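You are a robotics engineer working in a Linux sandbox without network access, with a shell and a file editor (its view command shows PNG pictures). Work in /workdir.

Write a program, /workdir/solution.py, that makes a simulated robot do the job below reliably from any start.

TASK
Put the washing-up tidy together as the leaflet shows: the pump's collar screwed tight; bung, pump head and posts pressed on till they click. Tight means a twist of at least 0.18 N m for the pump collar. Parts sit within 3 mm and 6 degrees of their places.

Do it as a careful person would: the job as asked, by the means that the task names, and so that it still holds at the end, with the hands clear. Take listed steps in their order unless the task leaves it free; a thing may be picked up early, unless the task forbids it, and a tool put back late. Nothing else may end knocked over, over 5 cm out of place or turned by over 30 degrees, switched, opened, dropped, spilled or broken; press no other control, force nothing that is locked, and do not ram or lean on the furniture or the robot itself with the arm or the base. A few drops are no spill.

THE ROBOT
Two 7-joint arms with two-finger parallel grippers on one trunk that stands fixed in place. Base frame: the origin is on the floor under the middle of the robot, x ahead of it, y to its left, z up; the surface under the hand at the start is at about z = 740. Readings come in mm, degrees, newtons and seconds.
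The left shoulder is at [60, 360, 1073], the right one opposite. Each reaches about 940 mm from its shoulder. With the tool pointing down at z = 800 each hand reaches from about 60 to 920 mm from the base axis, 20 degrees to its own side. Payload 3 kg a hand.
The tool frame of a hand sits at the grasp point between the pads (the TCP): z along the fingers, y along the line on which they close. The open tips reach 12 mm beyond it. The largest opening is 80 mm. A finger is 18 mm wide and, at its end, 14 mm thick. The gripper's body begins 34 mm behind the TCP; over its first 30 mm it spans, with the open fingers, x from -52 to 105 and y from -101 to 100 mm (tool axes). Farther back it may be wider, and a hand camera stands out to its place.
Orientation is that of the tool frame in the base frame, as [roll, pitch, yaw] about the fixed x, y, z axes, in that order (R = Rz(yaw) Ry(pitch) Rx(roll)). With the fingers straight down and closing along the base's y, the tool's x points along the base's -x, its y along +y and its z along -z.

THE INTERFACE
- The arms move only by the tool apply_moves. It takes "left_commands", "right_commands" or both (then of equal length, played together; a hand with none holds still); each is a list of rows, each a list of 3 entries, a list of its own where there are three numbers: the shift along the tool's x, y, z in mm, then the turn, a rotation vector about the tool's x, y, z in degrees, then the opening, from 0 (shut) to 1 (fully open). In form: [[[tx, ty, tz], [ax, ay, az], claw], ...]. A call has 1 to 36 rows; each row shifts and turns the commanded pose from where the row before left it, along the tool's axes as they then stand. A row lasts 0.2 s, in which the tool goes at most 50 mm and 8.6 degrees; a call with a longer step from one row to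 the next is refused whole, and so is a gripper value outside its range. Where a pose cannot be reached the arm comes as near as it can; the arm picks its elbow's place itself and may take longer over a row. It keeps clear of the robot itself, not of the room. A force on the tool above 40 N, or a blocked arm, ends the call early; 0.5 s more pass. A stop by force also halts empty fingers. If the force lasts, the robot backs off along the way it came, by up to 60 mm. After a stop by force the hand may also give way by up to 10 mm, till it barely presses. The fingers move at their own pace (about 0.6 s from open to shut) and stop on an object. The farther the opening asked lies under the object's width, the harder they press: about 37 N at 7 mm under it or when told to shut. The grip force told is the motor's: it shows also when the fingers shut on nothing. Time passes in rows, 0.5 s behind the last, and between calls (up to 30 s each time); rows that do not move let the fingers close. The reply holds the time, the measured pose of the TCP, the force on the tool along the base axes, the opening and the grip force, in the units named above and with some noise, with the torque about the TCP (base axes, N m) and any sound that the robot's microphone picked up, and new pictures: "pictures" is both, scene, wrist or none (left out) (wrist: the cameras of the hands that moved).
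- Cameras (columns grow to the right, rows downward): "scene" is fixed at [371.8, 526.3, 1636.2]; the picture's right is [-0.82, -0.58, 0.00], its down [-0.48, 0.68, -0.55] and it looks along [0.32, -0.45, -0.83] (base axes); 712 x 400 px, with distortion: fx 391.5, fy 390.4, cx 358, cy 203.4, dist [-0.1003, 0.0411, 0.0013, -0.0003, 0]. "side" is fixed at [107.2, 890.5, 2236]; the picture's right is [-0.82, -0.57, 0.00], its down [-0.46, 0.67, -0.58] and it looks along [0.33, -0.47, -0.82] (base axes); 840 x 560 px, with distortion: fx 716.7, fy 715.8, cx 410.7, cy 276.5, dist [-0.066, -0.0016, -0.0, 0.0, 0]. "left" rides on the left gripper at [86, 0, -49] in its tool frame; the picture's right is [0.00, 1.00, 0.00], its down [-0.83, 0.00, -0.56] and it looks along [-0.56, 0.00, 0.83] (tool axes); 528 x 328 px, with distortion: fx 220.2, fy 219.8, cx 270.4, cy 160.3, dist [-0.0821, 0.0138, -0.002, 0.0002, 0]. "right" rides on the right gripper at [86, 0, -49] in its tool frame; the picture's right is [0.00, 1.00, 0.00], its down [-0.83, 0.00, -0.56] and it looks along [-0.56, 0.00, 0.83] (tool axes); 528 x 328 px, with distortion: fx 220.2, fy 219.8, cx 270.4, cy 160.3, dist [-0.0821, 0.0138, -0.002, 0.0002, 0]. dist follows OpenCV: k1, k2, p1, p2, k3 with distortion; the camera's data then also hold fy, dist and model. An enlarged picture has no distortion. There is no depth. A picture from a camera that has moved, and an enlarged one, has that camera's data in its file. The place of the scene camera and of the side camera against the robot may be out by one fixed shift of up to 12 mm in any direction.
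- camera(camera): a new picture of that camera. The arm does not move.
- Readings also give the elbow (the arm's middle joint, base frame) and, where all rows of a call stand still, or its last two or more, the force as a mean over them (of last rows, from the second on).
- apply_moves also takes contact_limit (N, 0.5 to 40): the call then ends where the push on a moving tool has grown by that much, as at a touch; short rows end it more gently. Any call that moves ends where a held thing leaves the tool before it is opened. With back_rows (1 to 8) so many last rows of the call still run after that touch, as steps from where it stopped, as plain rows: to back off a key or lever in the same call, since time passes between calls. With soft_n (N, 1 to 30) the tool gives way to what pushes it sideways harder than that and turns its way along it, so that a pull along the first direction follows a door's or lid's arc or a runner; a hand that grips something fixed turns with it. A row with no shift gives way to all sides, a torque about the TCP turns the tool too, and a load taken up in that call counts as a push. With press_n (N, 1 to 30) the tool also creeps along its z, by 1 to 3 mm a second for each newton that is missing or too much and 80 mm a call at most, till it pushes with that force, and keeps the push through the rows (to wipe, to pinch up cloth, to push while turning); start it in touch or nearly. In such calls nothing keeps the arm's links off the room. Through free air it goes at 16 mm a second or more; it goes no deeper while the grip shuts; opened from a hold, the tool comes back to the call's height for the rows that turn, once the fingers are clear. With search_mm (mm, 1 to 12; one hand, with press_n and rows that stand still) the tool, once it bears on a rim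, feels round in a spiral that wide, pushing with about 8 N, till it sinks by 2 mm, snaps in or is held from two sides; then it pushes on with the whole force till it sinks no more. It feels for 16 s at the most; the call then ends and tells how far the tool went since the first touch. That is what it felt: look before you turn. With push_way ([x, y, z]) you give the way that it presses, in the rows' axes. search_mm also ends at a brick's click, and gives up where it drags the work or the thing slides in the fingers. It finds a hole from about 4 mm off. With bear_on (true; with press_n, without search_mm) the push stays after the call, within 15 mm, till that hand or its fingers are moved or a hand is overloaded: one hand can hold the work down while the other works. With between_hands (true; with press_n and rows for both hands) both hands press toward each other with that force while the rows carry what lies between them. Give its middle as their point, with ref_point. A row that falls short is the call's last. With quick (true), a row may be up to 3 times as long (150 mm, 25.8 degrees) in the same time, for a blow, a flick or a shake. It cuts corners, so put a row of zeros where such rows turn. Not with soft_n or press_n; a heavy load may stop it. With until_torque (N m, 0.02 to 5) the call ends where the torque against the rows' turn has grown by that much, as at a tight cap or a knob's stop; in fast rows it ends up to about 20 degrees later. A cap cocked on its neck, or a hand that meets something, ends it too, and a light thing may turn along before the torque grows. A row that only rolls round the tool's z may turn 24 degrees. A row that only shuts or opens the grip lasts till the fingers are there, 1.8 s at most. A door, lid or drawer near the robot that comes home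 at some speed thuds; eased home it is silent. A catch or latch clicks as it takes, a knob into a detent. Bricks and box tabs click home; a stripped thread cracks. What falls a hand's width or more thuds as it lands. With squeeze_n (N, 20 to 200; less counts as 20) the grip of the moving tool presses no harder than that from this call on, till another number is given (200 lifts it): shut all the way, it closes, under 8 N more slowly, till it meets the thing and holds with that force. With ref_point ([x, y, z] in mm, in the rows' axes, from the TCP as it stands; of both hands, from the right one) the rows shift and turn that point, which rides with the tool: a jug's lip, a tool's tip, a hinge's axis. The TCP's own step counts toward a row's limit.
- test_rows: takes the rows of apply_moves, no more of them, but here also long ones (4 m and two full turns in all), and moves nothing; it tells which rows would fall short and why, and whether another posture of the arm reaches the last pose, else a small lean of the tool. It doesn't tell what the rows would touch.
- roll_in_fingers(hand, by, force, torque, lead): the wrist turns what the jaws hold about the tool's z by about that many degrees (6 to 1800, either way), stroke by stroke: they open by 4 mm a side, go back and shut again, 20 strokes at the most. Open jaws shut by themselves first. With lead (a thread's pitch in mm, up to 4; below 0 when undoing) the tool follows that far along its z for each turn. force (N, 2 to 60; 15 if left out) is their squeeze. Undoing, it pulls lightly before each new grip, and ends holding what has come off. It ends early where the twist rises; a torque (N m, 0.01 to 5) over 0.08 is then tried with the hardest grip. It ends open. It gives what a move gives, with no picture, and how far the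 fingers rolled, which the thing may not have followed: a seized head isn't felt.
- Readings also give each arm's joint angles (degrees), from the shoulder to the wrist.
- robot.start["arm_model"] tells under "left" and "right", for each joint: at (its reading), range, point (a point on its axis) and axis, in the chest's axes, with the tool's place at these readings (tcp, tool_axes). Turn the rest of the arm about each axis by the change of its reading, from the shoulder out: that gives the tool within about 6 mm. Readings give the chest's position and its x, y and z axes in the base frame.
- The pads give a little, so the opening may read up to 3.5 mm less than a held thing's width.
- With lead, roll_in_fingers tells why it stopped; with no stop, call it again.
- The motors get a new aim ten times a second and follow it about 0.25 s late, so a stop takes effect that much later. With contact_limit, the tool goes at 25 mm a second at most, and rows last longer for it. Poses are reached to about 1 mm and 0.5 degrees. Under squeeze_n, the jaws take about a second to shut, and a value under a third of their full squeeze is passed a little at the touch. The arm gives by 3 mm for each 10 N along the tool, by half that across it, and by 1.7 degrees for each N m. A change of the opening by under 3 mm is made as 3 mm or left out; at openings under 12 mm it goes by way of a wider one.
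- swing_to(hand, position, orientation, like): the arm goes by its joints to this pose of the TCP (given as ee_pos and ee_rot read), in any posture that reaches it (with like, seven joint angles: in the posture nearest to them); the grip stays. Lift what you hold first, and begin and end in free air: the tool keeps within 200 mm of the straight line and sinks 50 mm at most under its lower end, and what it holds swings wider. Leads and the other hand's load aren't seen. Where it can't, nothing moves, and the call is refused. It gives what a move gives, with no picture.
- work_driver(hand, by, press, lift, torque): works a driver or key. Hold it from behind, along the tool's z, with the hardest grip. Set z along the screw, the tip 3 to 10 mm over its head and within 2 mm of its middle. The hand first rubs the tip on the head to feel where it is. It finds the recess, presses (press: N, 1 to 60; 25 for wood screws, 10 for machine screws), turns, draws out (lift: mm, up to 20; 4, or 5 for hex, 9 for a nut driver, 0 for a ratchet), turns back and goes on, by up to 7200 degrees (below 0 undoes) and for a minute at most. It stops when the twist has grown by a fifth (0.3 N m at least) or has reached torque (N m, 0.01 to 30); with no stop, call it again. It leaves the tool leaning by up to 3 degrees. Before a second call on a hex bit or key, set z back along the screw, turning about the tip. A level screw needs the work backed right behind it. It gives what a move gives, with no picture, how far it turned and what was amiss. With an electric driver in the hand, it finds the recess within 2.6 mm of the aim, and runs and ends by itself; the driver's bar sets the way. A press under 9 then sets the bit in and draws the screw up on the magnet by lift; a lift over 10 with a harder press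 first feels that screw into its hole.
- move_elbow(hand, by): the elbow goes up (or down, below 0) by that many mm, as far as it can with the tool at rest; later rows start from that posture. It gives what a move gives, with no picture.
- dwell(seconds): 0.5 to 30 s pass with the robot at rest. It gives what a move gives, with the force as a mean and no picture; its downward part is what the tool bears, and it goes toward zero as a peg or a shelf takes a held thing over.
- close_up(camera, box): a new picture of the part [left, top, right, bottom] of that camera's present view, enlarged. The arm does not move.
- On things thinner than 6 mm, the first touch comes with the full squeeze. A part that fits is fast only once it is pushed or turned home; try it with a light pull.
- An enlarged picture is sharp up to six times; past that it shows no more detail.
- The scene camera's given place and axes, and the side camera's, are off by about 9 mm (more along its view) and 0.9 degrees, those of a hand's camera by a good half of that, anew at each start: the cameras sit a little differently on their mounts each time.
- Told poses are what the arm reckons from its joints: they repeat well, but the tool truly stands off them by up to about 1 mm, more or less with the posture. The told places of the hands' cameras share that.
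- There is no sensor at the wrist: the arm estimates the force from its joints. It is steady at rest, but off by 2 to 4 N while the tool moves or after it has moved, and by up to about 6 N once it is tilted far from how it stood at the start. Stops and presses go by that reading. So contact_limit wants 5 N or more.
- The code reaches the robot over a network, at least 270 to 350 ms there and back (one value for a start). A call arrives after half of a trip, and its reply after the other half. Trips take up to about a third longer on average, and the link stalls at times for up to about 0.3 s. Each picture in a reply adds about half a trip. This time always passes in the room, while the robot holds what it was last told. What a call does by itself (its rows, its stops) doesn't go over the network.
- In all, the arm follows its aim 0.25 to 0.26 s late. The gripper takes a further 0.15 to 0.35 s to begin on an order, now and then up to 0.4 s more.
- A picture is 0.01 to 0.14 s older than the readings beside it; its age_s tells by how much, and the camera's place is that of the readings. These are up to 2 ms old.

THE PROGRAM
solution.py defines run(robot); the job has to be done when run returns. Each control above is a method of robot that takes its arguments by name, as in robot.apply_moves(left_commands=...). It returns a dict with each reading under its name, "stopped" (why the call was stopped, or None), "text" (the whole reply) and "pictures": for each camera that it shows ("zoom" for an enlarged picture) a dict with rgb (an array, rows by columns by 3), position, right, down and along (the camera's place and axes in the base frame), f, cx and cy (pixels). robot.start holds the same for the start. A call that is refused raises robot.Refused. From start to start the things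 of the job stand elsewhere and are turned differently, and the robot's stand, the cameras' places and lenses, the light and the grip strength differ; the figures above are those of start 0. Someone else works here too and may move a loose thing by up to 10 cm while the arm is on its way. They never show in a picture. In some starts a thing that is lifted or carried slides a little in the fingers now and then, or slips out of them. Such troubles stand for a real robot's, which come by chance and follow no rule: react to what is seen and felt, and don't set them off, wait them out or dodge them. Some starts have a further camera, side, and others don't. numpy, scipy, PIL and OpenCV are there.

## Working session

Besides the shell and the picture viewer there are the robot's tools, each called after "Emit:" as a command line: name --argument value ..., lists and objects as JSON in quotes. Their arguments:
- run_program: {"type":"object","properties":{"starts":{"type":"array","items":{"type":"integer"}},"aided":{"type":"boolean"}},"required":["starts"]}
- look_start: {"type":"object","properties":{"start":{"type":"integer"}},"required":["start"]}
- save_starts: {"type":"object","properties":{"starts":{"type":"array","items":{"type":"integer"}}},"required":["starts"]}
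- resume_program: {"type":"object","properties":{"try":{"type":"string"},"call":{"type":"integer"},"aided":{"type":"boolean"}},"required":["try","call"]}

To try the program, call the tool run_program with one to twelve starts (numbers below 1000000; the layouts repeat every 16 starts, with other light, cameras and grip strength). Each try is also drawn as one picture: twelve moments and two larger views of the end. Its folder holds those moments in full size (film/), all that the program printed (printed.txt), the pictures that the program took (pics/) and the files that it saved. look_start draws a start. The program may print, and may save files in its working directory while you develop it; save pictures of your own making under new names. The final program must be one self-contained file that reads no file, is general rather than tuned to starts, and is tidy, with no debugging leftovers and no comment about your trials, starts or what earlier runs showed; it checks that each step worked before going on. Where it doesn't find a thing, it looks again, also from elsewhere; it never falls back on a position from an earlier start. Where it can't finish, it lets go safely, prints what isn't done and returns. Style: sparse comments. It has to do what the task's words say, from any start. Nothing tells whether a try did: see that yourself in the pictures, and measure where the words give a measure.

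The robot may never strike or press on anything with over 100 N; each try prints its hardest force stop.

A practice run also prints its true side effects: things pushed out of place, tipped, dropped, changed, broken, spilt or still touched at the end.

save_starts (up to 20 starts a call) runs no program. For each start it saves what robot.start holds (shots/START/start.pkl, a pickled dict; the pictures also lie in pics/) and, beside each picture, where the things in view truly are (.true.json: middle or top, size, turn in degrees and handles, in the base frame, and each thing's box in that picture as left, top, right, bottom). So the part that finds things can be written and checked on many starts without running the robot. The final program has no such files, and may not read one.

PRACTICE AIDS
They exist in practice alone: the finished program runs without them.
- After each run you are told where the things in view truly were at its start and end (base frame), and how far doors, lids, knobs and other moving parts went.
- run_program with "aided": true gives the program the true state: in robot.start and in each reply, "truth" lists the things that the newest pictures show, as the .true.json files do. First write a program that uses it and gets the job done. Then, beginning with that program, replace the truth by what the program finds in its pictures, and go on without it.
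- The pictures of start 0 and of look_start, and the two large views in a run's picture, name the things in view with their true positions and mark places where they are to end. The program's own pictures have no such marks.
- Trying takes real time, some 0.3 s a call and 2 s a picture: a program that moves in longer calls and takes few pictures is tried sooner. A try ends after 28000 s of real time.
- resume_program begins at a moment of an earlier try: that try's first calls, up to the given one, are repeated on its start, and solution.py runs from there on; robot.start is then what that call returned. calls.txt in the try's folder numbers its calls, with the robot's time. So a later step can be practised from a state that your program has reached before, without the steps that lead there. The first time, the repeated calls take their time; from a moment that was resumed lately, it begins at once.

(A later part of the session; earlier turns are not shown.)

```bash
cd /workdir && ls && wc -l src/* && cat build.sh r.sh ed.py && cat src/a_geom.py src/b_models.py
```

```text
build.sh
debug.py
dev.py
e1.py
e2.py
e3.py
e4.py
ed.py
explore2.py
explore_lib.py
lib.py
m1.py
m2.py
m3.py
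m4.py
m5.py
m6.py
m7.py
m8.py
mont.py
o1
o2
par_base.pkl
par_base2.pkl
par_base3_18.6.pkl
par_base3_19.3.pkl
par_base3_20.5.pkl
pf.py
pics
pl.py
r.sh
runs
shots
solution.py
src
start0
sv.py
t1.py
t10.py
t2.py
t3.py
t4.py
t5.py
t6.py
t7.py
t8.py
t9.py
tt.py
tt2.py
v
  272 src/a_geom.py
  144 src/b_models.py
  266 src/c_vision.py
  215 src/d_find.py
  156 src/e_arm.py
  186 src/f_plan.py
  495 src/g_job.py
 1734 total
#!/bin/bash
cd /workdir
if [ "$1" = final ]; then cat src/[a-z]_*.py > solution.py; else cat src/[a-z]_*.py debug.py > solution.py; fi
python3 -m py_compile solution.py && wc -l solution.py; rm -rf __pycache__
#!/bin/bash
ulimit -v 1800000
export OMP_NUM_THREADS=1 OPENBLAS_NUM_THREADS=1
exec timeout 500 python3 -u "$@"
def sub(p,*pairs):
    p='/workdir/'+(p if p.endswith('.py') else __import__('glob').glob('/workdir/src/'+p+'_*.py')[0][9:])
    s=open(p).read()
    for a,b in zip(pairs[::2],pairs[1::2]):
        assert s.count(a)==1,(s.count(a),a)
        s=s.replace(a,b)
    open(p,'w').write(s)
def between(p,a,b,new):
    p='/workdir/'+(p if p.endswith('.py') else __import__('glob').glob('/workdir/src/'+p+'_*.py')[0][9:])
    s=open(p).read(); assert s.count(a)==1,(s.count(a),a); i=s.index(a); j=s.index(b,i) if b else len(s)
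    open(p,'w').write(s[:i]+new+s[j:])
"""Assembles the washing-up tidy. Lengths are mm, angles degrees, poses 4x4 matrices."""
import collections
import contextlib
import functools
import itertools

import cv2
import numpy as np
from scipy.ndimage import maximum_filter1d
from scipy.optimize import least_squares
from scipy.spatial import cKDTree
from scipy.spatial.transform import Rotation

UP = np.array([0.0, 0.0, 1.0])
TABLE = 740.0


# ---------------------------------------------------------------- poses

def shift(x=0.0, y=0.0, z=0.0):
    T = np.eye(4)
    T[:3, 3] = x, y, z
    return T


def turn(axis, angle):
    i, j = {"x": (1, 2), "y": (2, 0), "z": (0, 1)}[axis]
    c, s = np.cos(np.radians(angle)), np.sin(np.radians(angle))
    T = np.eye(4)
    T[i, i], T[i, j], T[j, i], T[j, j] = c, -s, s, c
    return T


def pose(R, p):
    T = np.eye(4)
    T[:3, :3], T[:3, 3] = R, p
    return T


def inv(T):
    return pose(T[:3, :3].T, -T[:3, :3].T @ T[:3, 3])


def apply(T, points):
    return np.asarray(points, float) @ T[:3, :3].T + T[:3, 3]


def rotation(vector):
    return Rotation.from_rotvec(vector, degrees=True).as_matrix()


def rotvec(R):
    return Rotation.from_matrix(R[:3, :3]).as_rotvec(degrees=True)


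def step(d):
    return pose(rotation(d[3:]), d[:3])


def unstep(T):
    return np.r_[T[:3, 3], rotvec(T)]


def unit(v):
    return v / np.maximum(np.linalg.norm(v, axis=-1, keepdims=True), 1e-9)


def angle(a, b):
    return float(np.degrees(np.arccos(np.clip(unit(a) @ unit(b), -1, 1))))


def aligning(a, b):
    """The least rotation that takes direction a to b."""
    axis = np.cross(a, b)
    if np.linalg.norm(axis) < 1e-9:
        axis = np.cross(a, [0.6, 0.8, 0.01])
    return rotation(unit(axis) * angle(a, b))


def heading(v):
    return float(np.degrees(np.arctan2(v[1], v[0])))


def wrap(a, period=360):
    return (a + period / 2) % period - period / 2


def flat(T):
    return shift(*T[:2, 3], TABLE) @ turn("z", heading(T[:, 0]))


def gap(A, B):
    d = unstep(inv(A) @ B)
    return np.linalg.norm(d[:3]), np.linalg.norm(d[3:])


# ---------------------------------------------------------------- solids

def spread(length, pitch):
    n = max(1, int(round(length / pitch)))
    return (np.arange(n) + 0.5) / n


class Box:
    def __init__(self, x, y, z, radius=0.0, frame=np.eye(4)):
        limits = np.array([x, y, z], float)
        self.frame = frame @ shift(*limits.mean(1))
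        self.half = np.abs(limits[:, 1] - limits[:, 0]) / 2
        self.radius = radius
        self.length = 8 * self.half.sum()

    def edges(self, eye, pitch):
        core = self.half - self.radius
        points, tangents = [], []
        for k in range(3):
            i, j = (k + 1) % 3, (k + 2) % 3
            along = (spread(2 * core[k], pitch) * 2 - 1) * core[k]
            for a, b in itertools.product((-1, 1), repeat=2):
                corner = np.array([a * core[i], b * core[j]])
                offsets = [np.zeros(2)]
                if self.radius:
                    v = eye[[i, j]] - corner
                    half = np.arccos(min(1, self.radius / np.linalg.norm(v)))
                    limbs = np.arctan2(v[1], v[0]) + np.array([-half, half])
                    offsets = [n for n in np.c_[np.cos(limbs), np.sin(limbs)] if n[0] * a > 0 and n[1] * b > 0]
                for n in offsets:
                    p = np.zeros((len(along), 3))
                    p[:, k], p[:, [i, j]] = along, corner + n * self.radius
                    points.append(p)
                    tangents.append(np.tile(np.eye(3)[k], (len(p), 1)))
        return np.vstack(points + [np.zeros((0, 3))]), np.vstack(tangents + [np.zeros((0, 3))])

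    def hit(self, eye, rays):
        rays, best = np.where(np.abs(rays) < 1e-9, 1e-9, rays), np.inf
        for inset in [*(1 - np.eye(3)), 0.45] if self.radius > 2 else [0.45]:
            half = np.maximum(self.half - 0.05 - inset * self.radius, 0.01)
            a, b = (-half - eye) / rays, (half - eye) / rays
            near, far = np.minimum(a, b).max(1), np.maximum(a, b).min(1)
            best = np.minimum(best, np.where((near < far) & (near > 0), near, np.inf))
        return best

    def distance(self, p):
        q = np.abs(p) - self.half + self.radius
        return np.linalg.norm(np.maximum(q, 0), axis=-1) + np.minimum(q.max(-1), 0) - self.radius

    def hulls(self):
        return [np.array(list(itertools.product((-1, 1), repeat=3))) * (self.half - 0.3 * self.radius)]

    def skin(self, pitch):
        axes = [np.linspace(-h, h, int(2 * h / pitch) + 2) for h in self.half - 0.25 * self.radius]
        p = np.stack(np.meshgrid(*axes), -1).reshape(-1, 3)
        return p[(np.abs(p) > self.half - 0.25 * self.radius - 1e-6).any(1)]


class Lathe:
    """A solid turned about z from a profile of (radius, z) corners."""

    def __init__(self, profile, frame=np.eye(4)):
        self.frame = frame
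        self.profile = np.array(profile, float)
        self.sides = np.c_[self.profile[:-1], self.profile[1:]]
        self.half = np.array([self.profile[:, 0].max()] * 2 + [np.abs(self.profile[:, 1]).max()])
        self.length = 2 * np.pi * self.profile[:, 0].sum() + 2 * np.abs(np.diff(self.profile[:, 1])).sum()
        self.drums = [(max(r0, r1), min(z0, z1), max(z0, z1)) for r0, z0, r1, z1 in self.sides if z1 > z0]

    @staticmethod
    def ring(r, z, a):
        return np.c_[r * np.cos(a), r * np.sin(a), np.broadcast_to(z, np.broadcast(r, z, a).shape)]

    def edges(self, eye, pitch):
        points, tangents = [], []
        for r, z in self.profile:
            if r > 0:
                a = spread(max(2 * np.pi * r, 12 * pitch), pitch) * 2 * np.pi
                points.append(self.ring(r, z, a))
                tangents.append(self.ring(1, 0, a + np.pi / 2))
        for r0, z0, r1, z1 in self.sides:
            if z1 - z0 > 1.2:
                c = (r0 + (eye[2] - z0) * (r1 - r0) / (z1 - z0)) / max(np.hypot(*eye[:2]), 1e-6)
                if abs(c) < 1:
                    s = spread(z1 - z0, pitch * 0.7)
                    for a in np.arctan2(eye[1], eye[0]) + np.array([-1, 1]) * np.arccos(c):
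                        points.append(self.ring(r0 + s * (r1 - r0), z0 + s * (z1 - z0), a))
                        tangents.append(np.tile(unit(self.ring(r1 - r0, z1 - z0, a)), (len(s), 1)))
        return np.vstack(points), np.vstack(tangents)

    def hit(self, eye, rays):
        best = np.full(len(rays), np.inf)
        dz = np.where(np.abs(rays[:, 2]) < 1e-9, 1e-9, rays[:, 2])
        dd, ed, ee = (rays[:, :2] ** 2).sum(1), rays[:, :2] @ eye[:2], eye[:2] @ eye[:2]
        for r0, z0, r1, z1 in self.sides:
            if abs(z1 - z0) < 1e-6:
                t = (z0 - eye[2]) / dz
                rr = ee + 2 * t * ed + t * t * dd
                found = [(t, (rr >= min(r0, r1) ** 2) & (rr <= max(r0, r1) ** 2))]
            else:
                slope = (r1 - r0) / (z1 - z0)
                r = r0 + slope * (eye[2] - z0) - 0.02 * np.sign(z1 - z0)
                a, b, c = dd - (slope * dz) ** 2 + 1e-12, ed - r * slope * dz, ee - r * r
                root = np.sqrt(np.maximum(b * b - a * c, 0))
                found = [(t, (root > 0) & ((eye[2] + t * dz - z0) * (eye[2] + t * dz - z1) <= 0))
                         for t in ((-b - root) / a, (-b + root) / a)]
            for t, on in found:
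                best = np.where(on & (t > 0) & (t < best), t, best)
        return best

    def distance(self, p):
        radial, best = np.hypot(p[..., 0], p[..., 1]), np.full(p.shape[:-1], np.inf)
        for r, z0, z1 in self.drums:
            a, b = radial - r, np.maximum(z0 - p[..., 2], p[..., 2] - z1)
            best = np.minimum(best, np.hypot(np.maximum(a, 0), np.maximum(b, 0)) + np.minimum(np.maximum(a, b), 0))
        return best

    def hulls(self):
        a = np.arange(16) * np.pi / 8
        return [np.r_[self.ring(r0, z0, a), self.ring(r1, z1, a)] for r0, z0, r1, z1 in self.sides if z1 > z0]

    def skin(self, pitch):
        points = []
        for r0, z0, r1, z1 in self.sides:
            for s in np.linspace(0, 1, int(np.hypot(r1 - r0, z1 - z0) / pitch) + 2)[:-1]:
                r = r0 + s * (r1 - r0)
                a = spread(2 * np.pi * r, min(pitch, r + 0.1)) * 2 * np.pi
                points.append(self.ring(r, z0 + s * (z1 - z0), a))
        return np.vstack(points)


def rod(radius, z0, z1, frame=np.eye(4)):
    return Lathe([(0, z0), (radius, z0), (radius, z1), (0, z1)], frame)


class Shape:
    def __init__(self, *solids):
        self.solids = solids
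        self.backs = [inv(s.frame) for s in solids]
        self.hulls = [apply(s.frame, h) for s in solids for h in s.hulls()]
        self.corners = np.vstack(self.hulls)
        self.middle = (self.corners.min(0) + self.corners.max(0)) / 2
        self.reach = np.linalg.norm(self.corners - self.middle, axis=1).max()
        self.length = sum(s.length for s in solids)
        self.skins = {}

    def skin(self, pitch):
        if pitch not in self.skins:
            p = np.vstack([apply(s.frame, s.skin(pitch)) for s in self.solids])
            self.skins[pitch] = p[np.unique(np.round(p / (0.5 * pitch)), axis=0, return_index=True)[1]]
        return self.skins[pitch]

    def distance(self, points):
        return np.min([s.distance(apply(b, points)) for s, b in zip(self.solids, self.backs)], axis=0)

    def hides(self, eye, points, slack=0.4):
        length = np.linalg.norm(points - eye, axis=1)
        rays = (points - eye) / length[:, None]
        hidden = np.zeros(len(points), bool)
        for solid, back in zip(self.solids, self.backs):
            e, r = apply(back, eye), rays @ back[:3, :3].T
            near = np.flatnonzero(~hidden & (e @ e - (r @ e) ** 2 < solid.half @ solid.half))
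            if len(near):
                hidden[near] = solid.hit(e, r[near]) < length[near] - slack
        return hidden

    def edges(self, eye, pitch):
        """Points and tangents of the creases and outlines that are seen from the eye."""
        points, tangents = [], []
        for solid, back in zip(self.solids, self.backs):
            p, t = solid.edges(apply(back, eye), pitch)
            points.append(apply(solid.frame, p))
            tangents.append(t @ solid.frame[:3, :3].T)
        points, tangents = np.vstack(points), np.vstack(tangents)
        seen = ~self.hides(eye, points)
        return points[seen], tangents[seen]


# ---------------------------------------------------------------- the kit and the hand

def walls(x, y, thick, z, frame=np.eye(4)):
    return ([Box((-x, x), (s * (y - thick), s * y), z, frame=frame) for s in (1, -1)]
            + [Box((s * (x - thick), s * x), (-y, y), z, frame=frame) for s in (1, -1)])


def socket(x, y, top, mouth):
    return Lathe([(8.85, FLOOR), (8.85, top), (mouth, top), (4.3, top - 1.3), (4.3, FLOOR)], shift(x, y))


def channel(x, side):
    at = shift(x, ROW)
    cheeks = [Box((s * 2.55, s * 5.25), (side * 25.1, side * 34.3), (FLOOR, 36.6), frame=at) for s in (1, -1)]
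    return cheeks + [Box((-5.25, 5.25), (side * 31.7, side * 34.3), (FLOOR, 36.6), frame=at)]


def tray(x, y, *fixtures):
    return Shape(Box((-x, x), (-y, y), (0, 5)), *walls(x, y, 3, (4, 8.5)), *fixtures)


FLOOR, ROW, WELL, SLOT, RING, BOSS = 13.0, -12.0, -88.0, 25.0, 88.0, (105.0, 42.0)

BASE = Shape(
    Box((-127, 127), (-58.6, 58.6), (0, FLOOR), 1.5), *walls(128.95, 58.95, 2.7, (FLOOR - 1, 18)),
    *walls(31.45, 31.45, 2.7, (FLOOR, 34.4), shift(WELL, ROW)),
    *[solid for x in (-SLOT, SLOT) for side in (1, -1) for solid in channel(x, side)],
    socket(-BOSS[0], BOSS[1], 26.5, 4.6), socket(*BOSS, 26.5, 4.6), socket(0, ROW, 20.7, 5.3),
    Lathe([(29.9, FLOOR), (29.9, 23.9), (26.65, 23.9), (26.65, FLOOR)], shift(RING, ROW)))
FLASK = Shape(
    Box((-28.1, 28.1), (-28.1, 28.1), (0, 83), 5.8), Lathe([(13.8, 83), (13.8, 95.8), (8.7, 95.8), (8.7, 83)]),
    *[Box((-18, 18), (28.05, 28.15), (35.5, 65.6), frame=turn("z", a)) for a in (0, 90, 180, 270)])
BUNG = Shape(Lathe([(0, 0), (3, 0), (4, 1), (4, 7), (9, 7), (9, 10), (7, 10), (7, 24.6), (6, 25.9), (0, 25.9)]))
TUBE = Shape(Lathe([(0, 0), (2.9, 0), (2.9, 45.5), (7.8, 53), (7.8, 82), (13.55, 82), (13.55, 85.1), (7.5, 85.1),
                    (7.5, 105), (6.45, 106), (4, 106), (4, 118.7), (2.8, 120), (0, 120)]))
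COLLAR = Shape(Lathe([(14.5, 15), (14.5, 0), (18, 0), (18, 16.9), (17, 18), (8.1, 18), (8.1, 15), (14.5, 15)]))
HEAD = Shape(
    Lathe([(0, 13), (4.3, 13), (4.3, 0), (8.7, 0), (8.7, 16.3), (12.9, 16.3), (12.9, 26), (10.9, 28), (0, 28)]),
    rod(3.4, 10, 29.3, shift(z=22) @ turn("x", 90)), rod(3.4, 1, 9.5, shift(0, -29.3, 22) @ turn("x", 128)))
CUP = Shape(Lathe([(0, 0), (26, 0), (26, 77.7), (23, 77.7), (23, 3), (0, 3)]))
DIVIDER = Shape(Box((-6, 6), (-31, 31), (52, 64), 4), Box((-1.9, 1.9), (-31.1, 31.1), (0, 53)))
POST = Shape(Lathe([(0, 0), (2.5, 0), (4, 1.5), (4, 12), (6.45, 12), (6.45, 148.4), (4, 148.4), (4, 161.3), (2.3, 163),
                    (0, 163)]))
BAR = Shape(Box((-118, 118), (-9, 9), (0, 12)),
            *[Lathe([(4.8, 12.02), (4.8, -0.02)], shift(s * BOSS[0])) for s in (1, -1)])
PUMP_TRAY = tray(105, 115, Lathe([(12.4, 5), (12.4, 91), (8.5, 91), (8.5, 5)], shift(50, 76)),
                 Lathe([(7.5, 5), (7.5, 13), (4.5, 13), (4.5, 5)], shift(69, -28)), rod(3.8, 5, 15, shift(5, -38)))
RAIL_TRAY = tray(127.5, 125, *[rod(8.5, 5, 19, shift(x, 95)) for x in (30, 85)],
                 *[Box((x - 5.5, x + 5.5), (y - 5, y + 5), (5, 17)) for x in (-40, 40) for y in (-45, 15)],
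                 *[Box((x - 4, x + 4), (-115, -85), (5, 12)) for x in (-62, 62)])
LEAFLET = Shape(Box((-210, 210), (0, 3), (0, 297), frame=shift(0, -96, 1) @ turn("x", -27)))
WALL = Shape(Box((-900, 900), (98, 99), (0, 400)))

DOWN = turn("y", 180)
MOUNT = shift(86, 0, -49) @ turn("y", -34.2) @ turn("z", 90)
PALM = Shape(Box((-23, 23), (-103, 103), (-112, -34), 5), Box((-53, -22), (-16, 16), (-84, -42)),
             Box((75, 114), (-16, 16), (-89, -47)), Box((20, 80), (-9, 9), (-104, -68)),
             rod(46, -260, -105), Box((-22, 22), (-92, 92), (-170, -112)))
FOREARM = Shape(rod(72, -72, 260))


@functools.lru_cache(None)
def fingers(opening):
    y = opening / 2
    return Shape(*[Box((-half, half), (s * (y + inner), s * (y + outer)), z) for s in (1, -1)
                   for half, inner, outer, z in ((9.3, 0, 14.5, (-9, 12.3)), (10, 9, 20, (-17, -8)),
                                                 (10.5, 13, 25, (-26, -16)), (11, 10, 28, (-36, -25)))])


def holds(width, height, pitches, sink=99, at=np.eye(4), cost=0.0):
    """Tool poses that close along y on the z axis at a height, with the fingertips at most sink past that axis."""
    found = []
    for pitch in {sign * p for p in pitches for sign in (1, -1)}:
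        past = 12.3 * abs(np.sin(np.radians(pitch))) + 9.3 * abs(np.cos(np.radians(pitch)))
        back = max(0, past - sink) * np.sign(pitch)
        found.append((at @ shift(-back, 0, height) @ turn("y", -pitch) @ DOWN, width, cost))
    return found


class Kind:
    """A sort of thing: how it looks, which turns leave it the same, how it may lie and where it can be held."""

    def __init__(self, name, shape, colour, vivid, fold, lies=(), grips=(), guesses=4):
        self.name, self.shape, self.colour, self.vivid, self.fold = name, shape, colour, vivid, fold
        self.twins = np.array([turn("z", 360 * k / fold) for k in range(fold)])
        self.rests = [self.resting(R) for R in (np.eye(4), *lies)]
        self.grips, self.guesses = grips, guesses
        self.steady = [1] if name in ("tube", "post", "bung", "divider") else range(len(self.rests))

    def resting(self, R):
        x, y, _ = apply(R, self.shape.middle)
        return shift(-x, -y, -apply(R, self.shape.corners)[:, 2].min()) @ R

    def yaws(self, rest):
        span = 360 / self.fold if abs(self.rests[rest][2, 2]) > 0.99 else 360
        radius = np.hypot(*apply(self.rests[rest], self.shape.corners)[:, :2].T).max()
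        return spread(np.radians(span) * max(radius, 22), 11) * span

    def nearest(self, goal, T):
        """The goal, turned about its z as near to T as the symmetry allows."""
        yaw = heading((inv(goal) @ T)[:, 0])
        return goal @ turn("z", yaw if self.fold == ROUND else yaw - wrap(yaw, 360 / self.fold))


ROUND = 24
OVER, ACROSS = turn("x", 180), turn("z", 90)
STEEP, SLANT, SIDE, UNDER = (0, 10, 20, 30), (45,), (60, 75, 90), (120, 135, 160, 180)
KINDS = {kind.name: kind for kind in (
    Kind("base", BASE, "green", 1.0, 1, grips=[
        *[grip for yaw in (0, 180) for x in (-SLOT, SLOT)
          for grip in holds(68.6, 33, (0,), at=shift(x, ROW) @ turn("z", yaw))
          + holds(68.6, 35, (10, 20), at=shift(x, ROW) @ turn("z", yaw))],
        *[grip for yaw in (0, 180) for grip in holds(63, 33, (0, 15), at=shift(WELL, ROW) @ turn("z", yaw), cost=4)]]),
    Kind("leaflet", LEAFLET, "white", 1.0, 1),
    Kind("pump tray", PUMP_TRAY, "tan", 0.4, 1, guesses=3),
    Kind("rail tray", RAIL_TRAY, "tan", 0.4, 1, guesses=3),
    Kind("flask", FLASK, "amber", 1.0, 4, [turn("x", 90)],
         holds(56, 72, STEEP) + holds(56, 68, (40, 50), 5) + holds(56, 72, (45, 55), 0, cost=3) + holds(56, 45, (90,))),
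    Kind("cup", CUP, "white", 0.6, ROUND, [turn("x", 90), OVER],
         holds(52, 62, STEEP + SLANT) + holds(52, 39, (90,)) + holds(52, 13, UNDER)),
    Kind("divider", DIVIDER, "white", 0.6, 2, [turn("y", 86), turn("x", 90)],
         holds(11.5, 59, STEEP + SLANT, at=ACROSS) + holds(62, 55, STEEP + (38,), cost=1)
         + holds(62, 56, (47,), 4.5, cost=3) + holds(62, 45, (86,), 3.5, cost=3)),
    Kind("tube", TUBE, "white", 0.6, ROUND, [turn("x", 83)],
         holds(14.6, 100, (0, 10)) + holds(14.6, 102, (20, 30) + SLANT) + holds(15.6, 68, (83,), 9)),
    Kind("collar", COLLAR, "gold", 1.0, ROUND, [turn("x", 90), OVER],
         holds(36, 18.5, STEEP) + holds(36, 13, SLANT, cost=2) + holds(36, 17.5, SLANT) + holds(36, 9, (90,))
         + holds(36, 1, (135, 180))),
    Kind("head", HEAD, "black", 1.0, 1, [OVER, *[turn("y", s * 80) @ turn("z", s * 20) for s in (1, -1)]],
         [grip for yaw in (-30, -15, 0, 15, 30) for side in (90, 270)
          for grip in holds(26, 23, STEEP + SLANT, at=turn("z", side + yaw), cost=abs(yaw) / 20)
          + holds(18, 0, (135, 180), at=turn("z", side + yaw))]),
    Kind("bung", BUNG, "red", 1.0, ROUND, [turn("x", 96.5), OVER],
         holds(14, 24, (0, 10)) + holds(14, 26, (20, 30)) + holds(14, 24.5, (48,), 5.5) + holds(14, 20.5, (80, 96.5), 5)
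         + holds(18, 5, (135, 180), 7, cost=3)),
    Kind("post", POST, "steel", 0.2, ROUND, [turn("x", 90)],
         holds(13, 139, STEEP) + holds(13, 135, SLANT, 5) + holds(13, 82, (90,), 5), guesses=16),
    Kind("bar", BAR, "bamboo", 0.3, 2, [turn("x", 90)],
         [grip for x in (0, -30, 30) for z in (9, 13.7, 16.5)
          for grip in holds(18, z, (0, 10, 20), at=shift(x), cost=abs(x) / 15 + z / 8)]
         + [grip for side in (90, -90) for grip in holds(12, 0, (0,), at=shift(z=6) @ turn("x", side) @ shift(z=5))],
         guesses=10))}
```

```bash
cd /workdir && cat src/c_vision.py src/d_find.py
```

```text
# ---------------------------------------------------------------- fitting shapes to pictures

# Middle and width of each colour's tone, relative to the table's.
COLOURS = {
    "wood": ((0, 0.02, 0), (0.06, 0.1, 1.0)), "tan": ((-0.11, -0.12, 0.1), (0.055, 0.085, 0.9)),
    "green": ((-0.55, -0.3, -0.9), (0.22, 0.22, 0.95)), "red": ((0.9, -0.15, -0.5), (0.47, 0.4, 1.2)),
    "amber": ((0.26, 0.2, -0.7), (0.17, 0.42, 1.0)), "gold": ((0.02, 0.62, -0.3), (0.17, 0.42, 1.0)),
    "white": ((-0.23, -0.36, 0.4), (0.1, 0.15, 0.75)), "black": ((-0.17, -0.28, -1.1), (0.16, 0.25, 0.75)),
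    "bamboo": ((-0.01, 0.12, -0.1), (0.08, 0.12, 0.9)), "steel": ((-0.15, -0.22, -0.1), (0.12, 0.2, 0.7))}


def tone(rgb):
    """Log red over green, log green over blue, and log brightness."""
    return np.log(rgb + 6) @ np.float32([[1, 0, 1 / 3], [-1, 1, 1 / 3], [0, -1, 1 / 3]])


def tinted(tones, colour):
    middle, width = np.float32(COLOURS[colour])
    d = ((tones - middle) / width) ** 2
    return np.exp(-(d * d) @ np.ones(3, np.float32))


class View:
    """An enlarged picture of a hand's camera, with what was in front of the scene when it was taken."""
    BINS = 8

    def __init__(self, picture, lens, screens):
        u, _, vt = np.linalg.svd(np.c_[picture["right"], picture["down"], picture["along"]])
        self.told, self.lens, self.screens = pose(u @ vt, picture["position"]), lens, screens
        self.f, self.centre = picture["f"], np.array([picture["cx"], picture["cy"]]) - 0.5
        self.rgb = np.ascontiguousarray(picture["rgb"], np.uint8)
        self.size = np.array(self.rgb.shape[1::-1])
        self.maps = {}

    @property
    def camera(self):
        return self.told @ step(self.lens.offset)

    def image(self):
        return cv2.GaussianBlur(self.rgb.astype(np.float32), (0, 0), 0.7)

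    def edges(self):
        """Per pixel: the strength of a thinned edge, and the direction across it."""
        smooth = cv2.GaussianBlur(self.image, (0, 0), 0.7)
        gx, gy = cv2.Sobel(smooth, -1, 1, 0) / 8, cv2.Sobel(smooth, -1, 0, 1) / 8
        a, b, c = (gx * gx).mean(2), (gx * gy).mean(2), (gy * gy).mean(2)
        way = 0.5 * np.arctan2(2 * b, a - c)
        strength = np.sqrt(np.hypot(a - c, 2 * b)) * np.sqrt(110 / (smooth.mean(2) + 20))
        low = max(1.0, 2.5 * np.percentile(strength, 35))
        dx, dy = (np.int16(50 * strength * g(way)) for g in (np.cos, np.sin))
        return strength * (cv2.Canny(dx, dy, 50 * low, 90 * low, L2gradient=True) > 0), way

    def edge_distance(self):
        """For each direction, the distance in quarter pixels to the nearest edge that runs that way."""
        strength, way = self.edges
        runs = [(strength > 0) & (np.abs(wrap(way * self.BINS / np.pi - k, self.BINS)) < 1) for k in range(self.BINS)]
        return np.uint8([np.minimum(4 * cv2.distanceTransform(np.uint8(~run), cv2.DIST_L2, 3), 255) for run in runs])

    def unscreened(self):
        mask = np.ones(self.rgb.shape[:2], np.uint8)
        for shape, T in self.screens:
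            for hull in shape.hulls:
                if apply(inv(self.camera) @ T, hull)[:, 2].min() > 10:
                    cv2.fillConvexPoly(mask, cv2.convexHull(np.int32(self.project(apply(T, hull)))), 0)
        return cv2.erode(mask, np.ones((15, 15)))

    def evidence(self, cue):
        """A blurred map of a colour, or of edges that could be upright or level at twice some heading."""
        blur = 2.0 * self.f / (self.camera[2, 3] - TABLE)
        if cue == "seen":
            return np.float32(self.unscreened)
        if cue in COLOURS:
            return cv2.GaussianBlur(tinted(tone(self.image) - self.lens.wood, cue), (0, 0), blur / 2) * self.unscreened
        strength, way = self.edges
        v, u = np.nonzero(strength * self.unscreened)
        across = np.c_[np.cos(way[v, u]), np.sin(way[v, u])]
        n = unit(np.c_[across, -((np.c_[u, v] - self.centre) * across).sum(1) / self.f]) @ self.camera[:3, :3].T
        twice = 2 * np.arctan2(n[:, 0], -n[:, 1])
        worth = {"cos": np.cos(twice), "sin": np.sin(twice), "upright": 1.3 * np.exp(-(n[:, 2] / 0.1) ** 2) - 0.3}[cue]
        out = np.zeros_like(strength)
        out[v, u] = worth * strength[v, u] / (strength[v, u] + 4)
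        return cv2.GaussianBlur(out, (0, 0), blur) * np.float32(2.5 * blur)

    def support(self, blur):
        """How much nearer to an edge each pixel is than its neighbours are on the whole."""
        if blur not in self.maps:
            near = np.float32(120 * np.exp(-0.5 * (np.arange(256) / 4 / blur) ** 2))[self.edge_distance]
            span = (int(8 * blur) + 9,) * 2
            self.maps[blur] = np.int8([m - 0.7 * cv2.blur(m, span) for m in near])
        return self.maps[blur]

    def project(self, points, camera=None):
        q = apply(inv(self.camera if camera is None else camera), points)
        return q[..., :2] / np.maximum(q[..., 2:], 1e-3) * self.f + self.centre

    def inside(self, uv, margin=4):
        return ((uv >= margin) & (uv < self.size - 1 - margin)).all(-1)

    def hidden(self, points, others=()):
        eye, out = self.camera[:3, 3], np.zeros(len(points), bool)
        rays = unit(points - eye)
        for shape, T in [*self.screens, *others]:
            to = apply(T, shape.middle) - eye
            near = np.flatnonzero(~out & (to @ to - np.maximum(rays @ to, 0) ** 2 < shape.reach ** 2))
            if len(near):
                out[near] = shape.hides(apply(inv(T), eye), apply(inv(T), points[near]), 1.0)
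        return out

    def outline(self, shape, T, others, count):
        """The edges of a shape that should show: world points, pixels and normals in the picture."""
        eye = apply(inv(T), self.camera[:3, 3])
        pitch = max(3 * np.linalg.norm(eye - shape.middle) / self.f, shape.length / count)
        points, tangents = shape.edges(eye, pitch)
        points, tangents = apply(T, points), tangents @ T[:3, :3].T
        uv = self.project(points)
        keep = np.flatnonzero(self.inside(uv))
        keep = keep[~self.hidden(points[keep], others)]
        along = unit(self.project(points[keep] + 0.1 * tangents[keep]) - uv[keep])
        return points[keep], uv[keep], np.c_[-along[:, 1], along[:, 0]]

    def bin(self, normals):
        return np.round(np.arctan2(normals[:, 1], normals[:, 0]) * self.BINS / np.pi).astype(int) % self.BINS

    def flow(self, points, frame):
        """Pixels per mm and per degree as the points move with a frame: points by 2 by 6."""
        uv = self.project(points)
        local = apply(inv(frame), points)
        return np.stack([self.project(apply(frame @ nudge, local)) - uv for nudge in NUDGES], -1) / 1e-3

    def nearest_edge(self, uv, normals, span):
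        """Offsets along the normals to the best edge within the span, and how clear each is."""
        offsets = np.arange(-span - 1.5, span + 1.6, 0.5)
        along, profile = np.c_[-normals[:, 1], normals[:, 0]], 0
        for side in (-1.5, -0.5, 0.5, 1.5):
            at = np.float32(uv[:, None] + offsets[:, None] * normals[:, None] + side * along[:, None])
            profile = profile + cv2.remap(self.image, at, None, cv2.INTER_CUBIC, borderMode=cv2.BORDER_REPLICATE) / 4
        slope = np.linalg.norm(profile[:, 2:] - profile[:, :-2], axis=2)
        before, peak, after, offsets = slope[:, :-2], slope[:, 1:-1], slope[:, 2:], offsets[2:-2]
        worth = ((peak >= after) & (peak > before)) * peak / (peak + 8) * np.exp(-0.5 * (offsets / (0.6 * span)) ** 2)
        best = np.arange(len(uv)), worth.argmax(1)
        a, b, c = before[best], peak[best], after[best]
        clear = (worth[best] > 0) * np.clip((b - 2) / 8, 0, 1)
        return (offsets[best[1]] + 0.25 * (a - c) / np.minimum(a - 2 * b + c, -1e-6)) * (clear > 0), clear

    def match(self, shape, T, others=()):
        """The share of the shape's edges that the picture bears out, and how many points were checked."""
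        _, uv, normals = self.outline(shape, T, others, 400)
        u, v = np.round(uv).astype(int).T
        near = self.edge_distance[self.bin(normals), v, u] < 6
        return (near.mean() if len(near) else 0.0), len(near)


NUDGES = [step(d) for d in 1e-3 * np.eye(6)]
SAMPLES = np.random.default_rng(0).uniform(-1, 1, (4000, 6))
SAMPLES[0] = 0


def hunt(views, shape, T, frame, doubt, others):
    """Coarse to fine search for the pose whose outline lies on edges; doubt is the range along and about the frame."""
    doubt = np.array(doubt, float)
    held, reach, total = inv(frame) @ T, doubt.copy(), np.zeros(6)
    for count in (3000, 1000, 600, 400, 400, 400):
        here = frame @ step(total)
        tries = SAMPLES[:count] * reach
        score, blurs = -0.02 * (((total + tries) / doubt) ** 2).sum(1), []
        for view in views:
            points, uv, normals = view.outline(shape, here @ held, others, 170)
            if len(uv) < 8:
                continue
            flow = view.flow(points, here)
            travel = np.sqrt(((flow * reach) ** 2).sum((1, 2)).mean())
            blurs.append(1.2 * 2 ** int(np.clip(np.log2(travel / 5), 0, 3)))
            moved = (uv + 0.5).astype(np.float32) + np.float32(tries @ flow.reshape(-1, 6).T).reshape(count, -1, 2)
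            u, v = np.moveaxis(np.clip(moved.astype(int), 0, view.size - 1), -1, 0)
            score += view.support(blurs[-1])[view.bin(normals), v, u].sum(1) / 120 / (len(uv) + 30)
        total += tries[score.argmax()]
        reach *= 0.45
        if count < 1000 and max(blurs, default=0) < 1.3:
            break
    return frame @ step(total) @ held


def polish(views, shape, T, frame, prior, sigma, others=(), lenses=(), spans=(3, 2, 2)):
    """Least squares on the edges, drawn toward a prior pose by sigma; the given lenses' offsets are fitted too."""
    held = inv(frame) @ prior
    weights = np.concatenate([sigma] + [lens.SIGMA for lens in lenses]) ** -2.0
    for span in spans:
        here = T @ inv(held)
        H = np.diag(weights)
        g = -weights * np.concatenate([unstep(inv(frame) @ here)] + [lens.offset for lens in lenses])
        for view in views:
            points, uv, normals = view.outline(shape, T, others, 900)
            if len(uv) < 8:
                continue
            offsets, clear = view.nearest_edge(uv, normals, span)
            J = np.zeros((len(uv), len(g)))
            J[:, :6] = np.einsum("nij,ni->nj", view.flow(points, here), normals)
            if view.lens in lenses:
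                k = 6 + 6 * lenses.index(view.lens)
                J[:, k:k + 6] = -np.einsum("nij,ni->nj", view.flow(points, view.camera), normals)
            scale = max(0.6, span / 3.5)
            # Neighbouring points share their errors, and the shapes are true to about a quarter of a millimetre.
            noise = max(scale, 0.25 * view.f / np.linalg.norm(points.mean(0) - view.camera[:3, 3]))
            w = clear / (1 + (offsets / scale) ** 2) ** 2 / noise ** 2 * min(0.15, 25 / len(uv))
            H += J.T @ (J * w[:, None])
            g += J.T @ (w * offsets)
        change = np.linalg.solve(H, g)
        T = here @ step(change[:6]) @ held
        for k, lens in enumerate(lenses):
            lens.offset = lens.offset + change[6 + 6 * k:12 + 6 * k]
    return T


def fit(views, shape, T, doubt, others=(), frame=None):
    """The pose within the doubt of T that fits the views best."""
    if frame is None:
        frame = shift(*apply(T, shape.middle))
    return polish(views, shape, hunt(views, shape, T, frame, doubt, others), frame, T, np.array(doubt) / 2, others)


class Lens:
    """What is learnt about a hand's camera: how it sits off its told place, and how the table looks in it."""
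    SIGMA = np.array([4, 4, 4, 0.5, 0.5, 0.5])

    def __init__(self):
        self.offset = np.zeros(6)
        self.wood = None


def calibrate(views, T, doubt):
    """Fits the base and the offsets of the cameras that saw it; returns the base's pose, or None."""
    seen = []
    for view in views:
        own = fit([view], BASE, T, doubt)
        share, count = view.match(BASE, own)
        if share > 0.42 and count > 60:
            points, uv, _ = view.outline(BASE, own, (), 100)
            seen.append((view, apply(inv(own), points), uv))
    views, lenses = [s[0] for s in seen], list({id(s[0].lens): s[0].lens for s in seen}.values())
    if len(lenses) < 2:
        return None
    frame, prior, sigma = shift(*T[:2, 3], TABLE), flat(T), np.array([20, 20, 0.3, 0.1, 0.1, 5])
    before = np.concatenate([np.zeros(6)] + [lens.offset for lens in lenses])

    def placed(x):
        for k, lens in enumerate(lenses):
            lens.offset = x[6 + 6 * k:12 + 6 * k]
        return frame @ step(x[:6]) @ inv(frame) @ prior

    def misfit(x):
        B = placed(x)
        errors = [(view.project(apply(B, local)) - uv).ravel() * 2 / len(uv) ** 0.5 for view, local, uv in seen]
        return np.concatenate(errors + [x / np.concatenate([sigma] + [lens.SIGMA for lens in lenses])])

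    T = placed(least_squares(misfit, before, loss="soft_l1", max_nfev=15).x)
    T = polish(views, BASE, T, frame, prior, sigma, lenses=lenses)
    if np.percentile([view.match(BASE, T)[0] for view in views], 15) > 0.5:
        return flat(T)
    placed(before)
    return None


# ---------------------------------------------------------------- finding things without a guess

def learn_wood(views):
    """Sets a camera's table tone to the commonest woody one on the table's plane."""
    grid, tones = np.mgrid[380:860:6, -480:480:6, TABLE:TABLE + 1].reshape(3, -1).T, []
    for view in views:
        uv = view.project(grid)
        u, v = uv[view.inside(uv)].astype(int).T
        tones.append(tone(view.image[v, u]))
    tones = np.vstack(tones)
    wood = np.array([0.28, 0.44])
    for width in (2, 1.5, 1, 1, 1, 1):
        near = (np.abs(tones[:, :2] - wood) < width * np.array([0.05, 0.08])).all(1)
        wood = np.median(tones[near, :2], axis=0)
    views[0].lens.wood = np.float32([*wood, np.median(tones[near, 2])])


class Scan:
    """The evidence of several views, gathered in level layers over a patch of the table."""
    CELL, LAYER, BORDER = 3.0, 10.0, 85

    def __init__(self, views, low, high):
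        self.views, self.low = views, np.array(low, float)
        self.size = ((np.array(high) - low) / self.CELL).astype(int)
        self.evidence = functools.lru_cache(5)(lambda cue: [view.evidence(cue) for view in views])
        self.layers = {}

    def layer(self, cue, level):
        if (cue, level) not in self.layers:
            self.layers[cue, level] = self.gather(cue, level)
        return self.layers[cue, level]

    def gather(self, cue, level):
        total = 0
        for view, evidence in zip(self.views, self.evidence(cue)):
            lens = np.array([[view.f, 0, view.centre[0]], [0, view.f, view.centre[1]], [0, 0, 1]])
            plane = (inv(view.camera) @ shift(*self.low, TABLE + level * self.LAYER))[:3, [1, 0, 3]]
            total += cv2.warpPerspective(evidence, lens @ plane * [self.CELL, self.CELL, 1], self.size[::-1],
                                         flags=cv2.INTER_LINEAR | cv2.WARP_INVERSE_MAP)
        total = np.pad(total, self.BORDER)
        return total if cue == "seen" else total / np.maximum(self.layer("seen", level), 1.3)

    @staticmethod
    @functools.lru_cache(None)
    def template(kind, rest):
        """Sample points of a resting thing: on its edges, with their tangents, and in and around its body."""
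        T, rng = kind.rests[rest], np.random.default_rng(0)
        eyes = apply(inv(T), [(0, 0, 900), (-400, 0, 700), (200, 350, 700), (200, -350, 700)])
        points, tangents = map(np.vstack, zip(*[kind.shape.edges(eye, 2.0) for eye in eyes]))
        some = rng.choice(len(points), 110)
        skin = kind.shape.skin(max(2, kind.shape.reach // 20))
        skin = skin[~kind.shape.hides(eyes[0], skin, 4)]
        around = skin[rng.choice(len(skin), 3000)] + unit(rng.normal(size=(3000, 3)) * [1, 1, 0]) @ T[:3, :3] * 11
        around = around[kind.shape.distance(around) > 6][:40]
        return (apply(T, points[some]), tangents[some] @ T[:3, :3].T,
                apply(T, skin[rng.choice(len(skin), 40)]), apply(T, around))

    def score(self, kind, rest, yaw):
        points, tangents, body, around = self.template(kind, rest)
        twice, upright = 2 * (np.arctan2(tangents[:, 1], tangents[:, 0]) + np.radians(yaw)), abs(tangents[:, 2]) > 0.8
        total = np.zeros(self.size, np.float32)
        for cue, at, weights in (("cos", points, np.cos(twice) * ~upright), ("sin", points, np.sin(twice) * ~upright),
                                 ("upright", points, upright * 1.0), (kind.colour, body, np.full(len(body), kind.vivid)),
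                                 (kind.colour, around, np.full(len(around), -kind.vivid))):
            cells = apply(turn("z", yaw), at + 3 * UP) / [self.CELL, self.CELL, self.LAYER]
            for (i, j, level), weight in zip(np.round(cells).astype(int) + [self.BORDER, self.BORDER, 0], weights):
                if abs(weight) > 0.15:
                    patch = self.layer(cue, level)[i:i + self.size[0], j:j + self.size[1]]
                    cv2.scaleAdd(patch, weight / len(at), total, total)
        return total

    def guesses(self, kind, rests):
        """Likely poses of a kind of thing, the best first."""
        found, kept = [], []
        for rest in rests:
            for yaw in kind.yaws(rest):
                score = self.score(kind, rest, yaw)
                peaks = np.argwhere(score == cv2.dilate(score, np.ones((7, 7))))
                found += [(score[i, j], rest, yaw, self.low + self.CELL * np.array([i, j]))
                          for i, j in peaks[np.argsort(-score[tuple(peaks.T)])[:40]]]
        for _, rest, yaw, place in sorted(found, key=lambda guess: -guess[0]):
            if not any(rest == r and abs(wrap(yaw - y)) < 35 and np.linalg.norm(place - p) < 0.25 * kind.shape.reach
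                       for r, y, p in kept):
                kept.append((rest, yaw, place))
                yield shift(*place, TABLE + 3) @ turn("z", yaw) @ kind.rests[rest]

    def leaflet(self):
        """The leaflet faces the robot: a band of paper with bare table before it and at both its ends."""
        paper = self.layer("white", 0)
        ends = cv2.blur(paper, (12, 8))
        score = (np.roll(cv2.blur(paper, (136, 12)), -7, 0) - np.roll(cv2.blur(paper, (136, 6)), 4, 0)
                 - 0.4 * (np.roll(ends, (-4, 78), (0, 1)) + np.roll(ends, (-4, -78), (0, 1))))
        cell = np.array(np.unravel_index(score.argmax(), score.shape)) - self.BORDER
        return shift(*(self.low + self.CELL * cell + [96, 0]), TABLE) @ turn("z", -90)


def showing(views, shape, T, most=5):
    """The views that show most of a thing."""
    points = apply(T, shape.corners)[::1 + len(shape.corners) // 40]
    shown = []
    for view in views:
        uv = view.project(points)
        u, v = uv[view.inside(uv)].astype(int).T
        size = view.f / np.linalg.norm(points.mean(0) - view.camera[:3, 3])
        shown.append(view.unscreened[v, u].sum() / len(points) * size ** 0.5)
    return [views[i] for i in np.argsort(shown)[::-1][:most] if shown[i] > 0.25 * max(shown)]


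def likeness(views, kind, T, others, riders=()):
    """The shares of a thing's edges, with those of what rides on it, and of its colour that the views bear out."""
    bodies = [(kind.shape, T), *riders]
    matches = np.array([view.match(*body, [*others, *(other for other in bodies if other is not body)])
                        for view in views for body in bodies]).reshape(-1, 2)
    others = [*others, *riders]
    skin, tints = apply(T, kind.shape.skin(max(2, kind.shape.reach // 8))), []
    for view in views:
        uv = view.project(skin)
        shown = np.flatnonzero(view.inside(uv))
        u, v = np.round(uv[shown[~view.hidden(skin[shown], others)]]).astype(int).T
        tints.extend(tinted(tone(view.image[v, u]) - view.lens.wood, kind.colour))
    return matches[:, 0] @ matches[:, 1] / (matches[:, 1].sum() + 5), sum(tints) / (len(tints) + 5)


class Thing:
    """A thing on the table, or one that is fitted and so moves with the base."""

    def __init__(self, kind, T):
        self.kind, self.local, self.base = kind, T, None

    @property
    def pose(self):
        return self.local if self.base is None else self.base.pose @ self.local

    @pose.setter
    def pose(self, T):
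        self.local = T if self.base is None else inv(self.base.pose) @ T

    def attach(self, base):
        T, self.base = self.pose, base
        self.pose = T

    @property
    def middle(self):
        return apply(self.pose, self.kind.shape.middle)


class Bench:
    """What is known to be on the table."""

    def __init__(self):
        self.things, self.surveyed, self.brink = [], False, np.zeros((0, 2))

    def named(self, name):
        return [thing for thing in self.things if thing.kind.name == name]

    def solids(self, but=None):
        return [(thing.kind.shape, thing.pose) for thing in self.things
                if but is None or but not in (thing, thing.base)]

    def riders(self, base, T):
        return [(thing.kind.shape, T @ thing.local) for thing in self.things if base and thing.base is base]

    def cloud(self, but=None):
        points = [apply(T, shape.skin(10 if shape is LEAFLET else 4)) for shape, T in self.solids(but)]
        points += [apply(leaflet.pose, WALL.skin(20)) for leaflet in self.named("leaflet")]
        points = np.vstack(points + [np.zeros((0, 3))])
        return points[points[:, 2] > TABLE + 3]

    def ground(self, points):
        """The height of the table or tray under the points; until the survey, one that is over any part."""
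        height = np.full(np.shape(points)[:-1], TABLE if self.surveyed else TABLE + 175)
        for thing in self.named("pump tray") + self.named("rail tray"):
            within = np.abs(apply(inv(thing.pose), points)[..., :2]) < thing.kind.shape.solids[0].half[:2]
            height = np.where(within.all(-1), np.maximum(height, TABLE + 5), height)
        return height

    def taken(self, kind, T, but):
        """Whether another part already stands there."""
        skin = apply(T, kind.shape.skin(max(4, kind.shape.reach // 8)))
        return "tray" not in kind.name and any(
            (thing.kind.shape.distance(apply(inv(thing.pose), skin)) < 2).mean() > 0.3 for thing in self.things
            if thing is not but and "tray" not in thing.kind.name
            and np.linalg.norm(thing.middle - skin.mean(0)) < thing.kind.shape.reach + kind.shape.reach)

    def refit(self, views, kind, T, reach, but=None, rise=0.3, lean=0.2):
        """Fits a loose thing about a guess; returns the pose and the shares of edges and colour that are borne out."""
        others, upright = self.solids(but), abs(T[2, 2]) > 0.99
        if rise > 1 and (kind.name == "bar" or not upright):
            lean = max(lean, 5)
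        yaw = 0.1 if kind.fold == ROUND and upright else min(20, 60 * reach / kind.shape.reach)
        T = fit(views, kind.shape, T, [reach, reach, rise, lean, lean, yaw], others + self.riders(but, T))
        corners = apply(T, kind.shape.corners)
        low = corners[:, 2].min() - TABLE
        above = low if low < 2.5 or "tray" in kind.name else (corners[:, 2] - self.ground(corners)).min()
        if kind.name == "base":
            T = flat(T)
        elif rise > 1 and (above < 2.5 or "tray" in kind.name):
            T = shift(z=-above) @ T
            T = polish(views, kind.shape, T, shift(*apply(T, kind.shape.middle)), T,
                       np.array([2, 2, 0.01, 0.01, 0.01, 2]), others)
        if kind.fold == ROUND and not upright:
            T = T @ turn("z", heading(T[:3, :3].T @ np.cross(UP, T[:3, 2])))
        return T, *likeness(views, kind, T, others, self.riders(but, T))

    def search(self, scan, kind, rests, but=None):
        """The worth and the pose of the guess that the scan's views bear out best; the pose may be None."""
        free = (T for T in scan.guesses(kind, rests) if not self.taken(kind, T, but))
        found = [self.refit(showing(scan.views, kind.shape, T), kind, T, 10, but, rise=7)
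                 for T in itertools.islice(free, kind.guesses * len(rests))]
        least = 0.3 if "tray" in kind.name or not self.surveyed else 0.48
        found = [(edges + 0.5 * min(colour, 0.6), T) for T, edges, colour in found
                 if edges > least and colour > 0.25 and not self.taken(kind, T, but)]
        return max(found, key=lambda one: one[0], default=(0, None))
```

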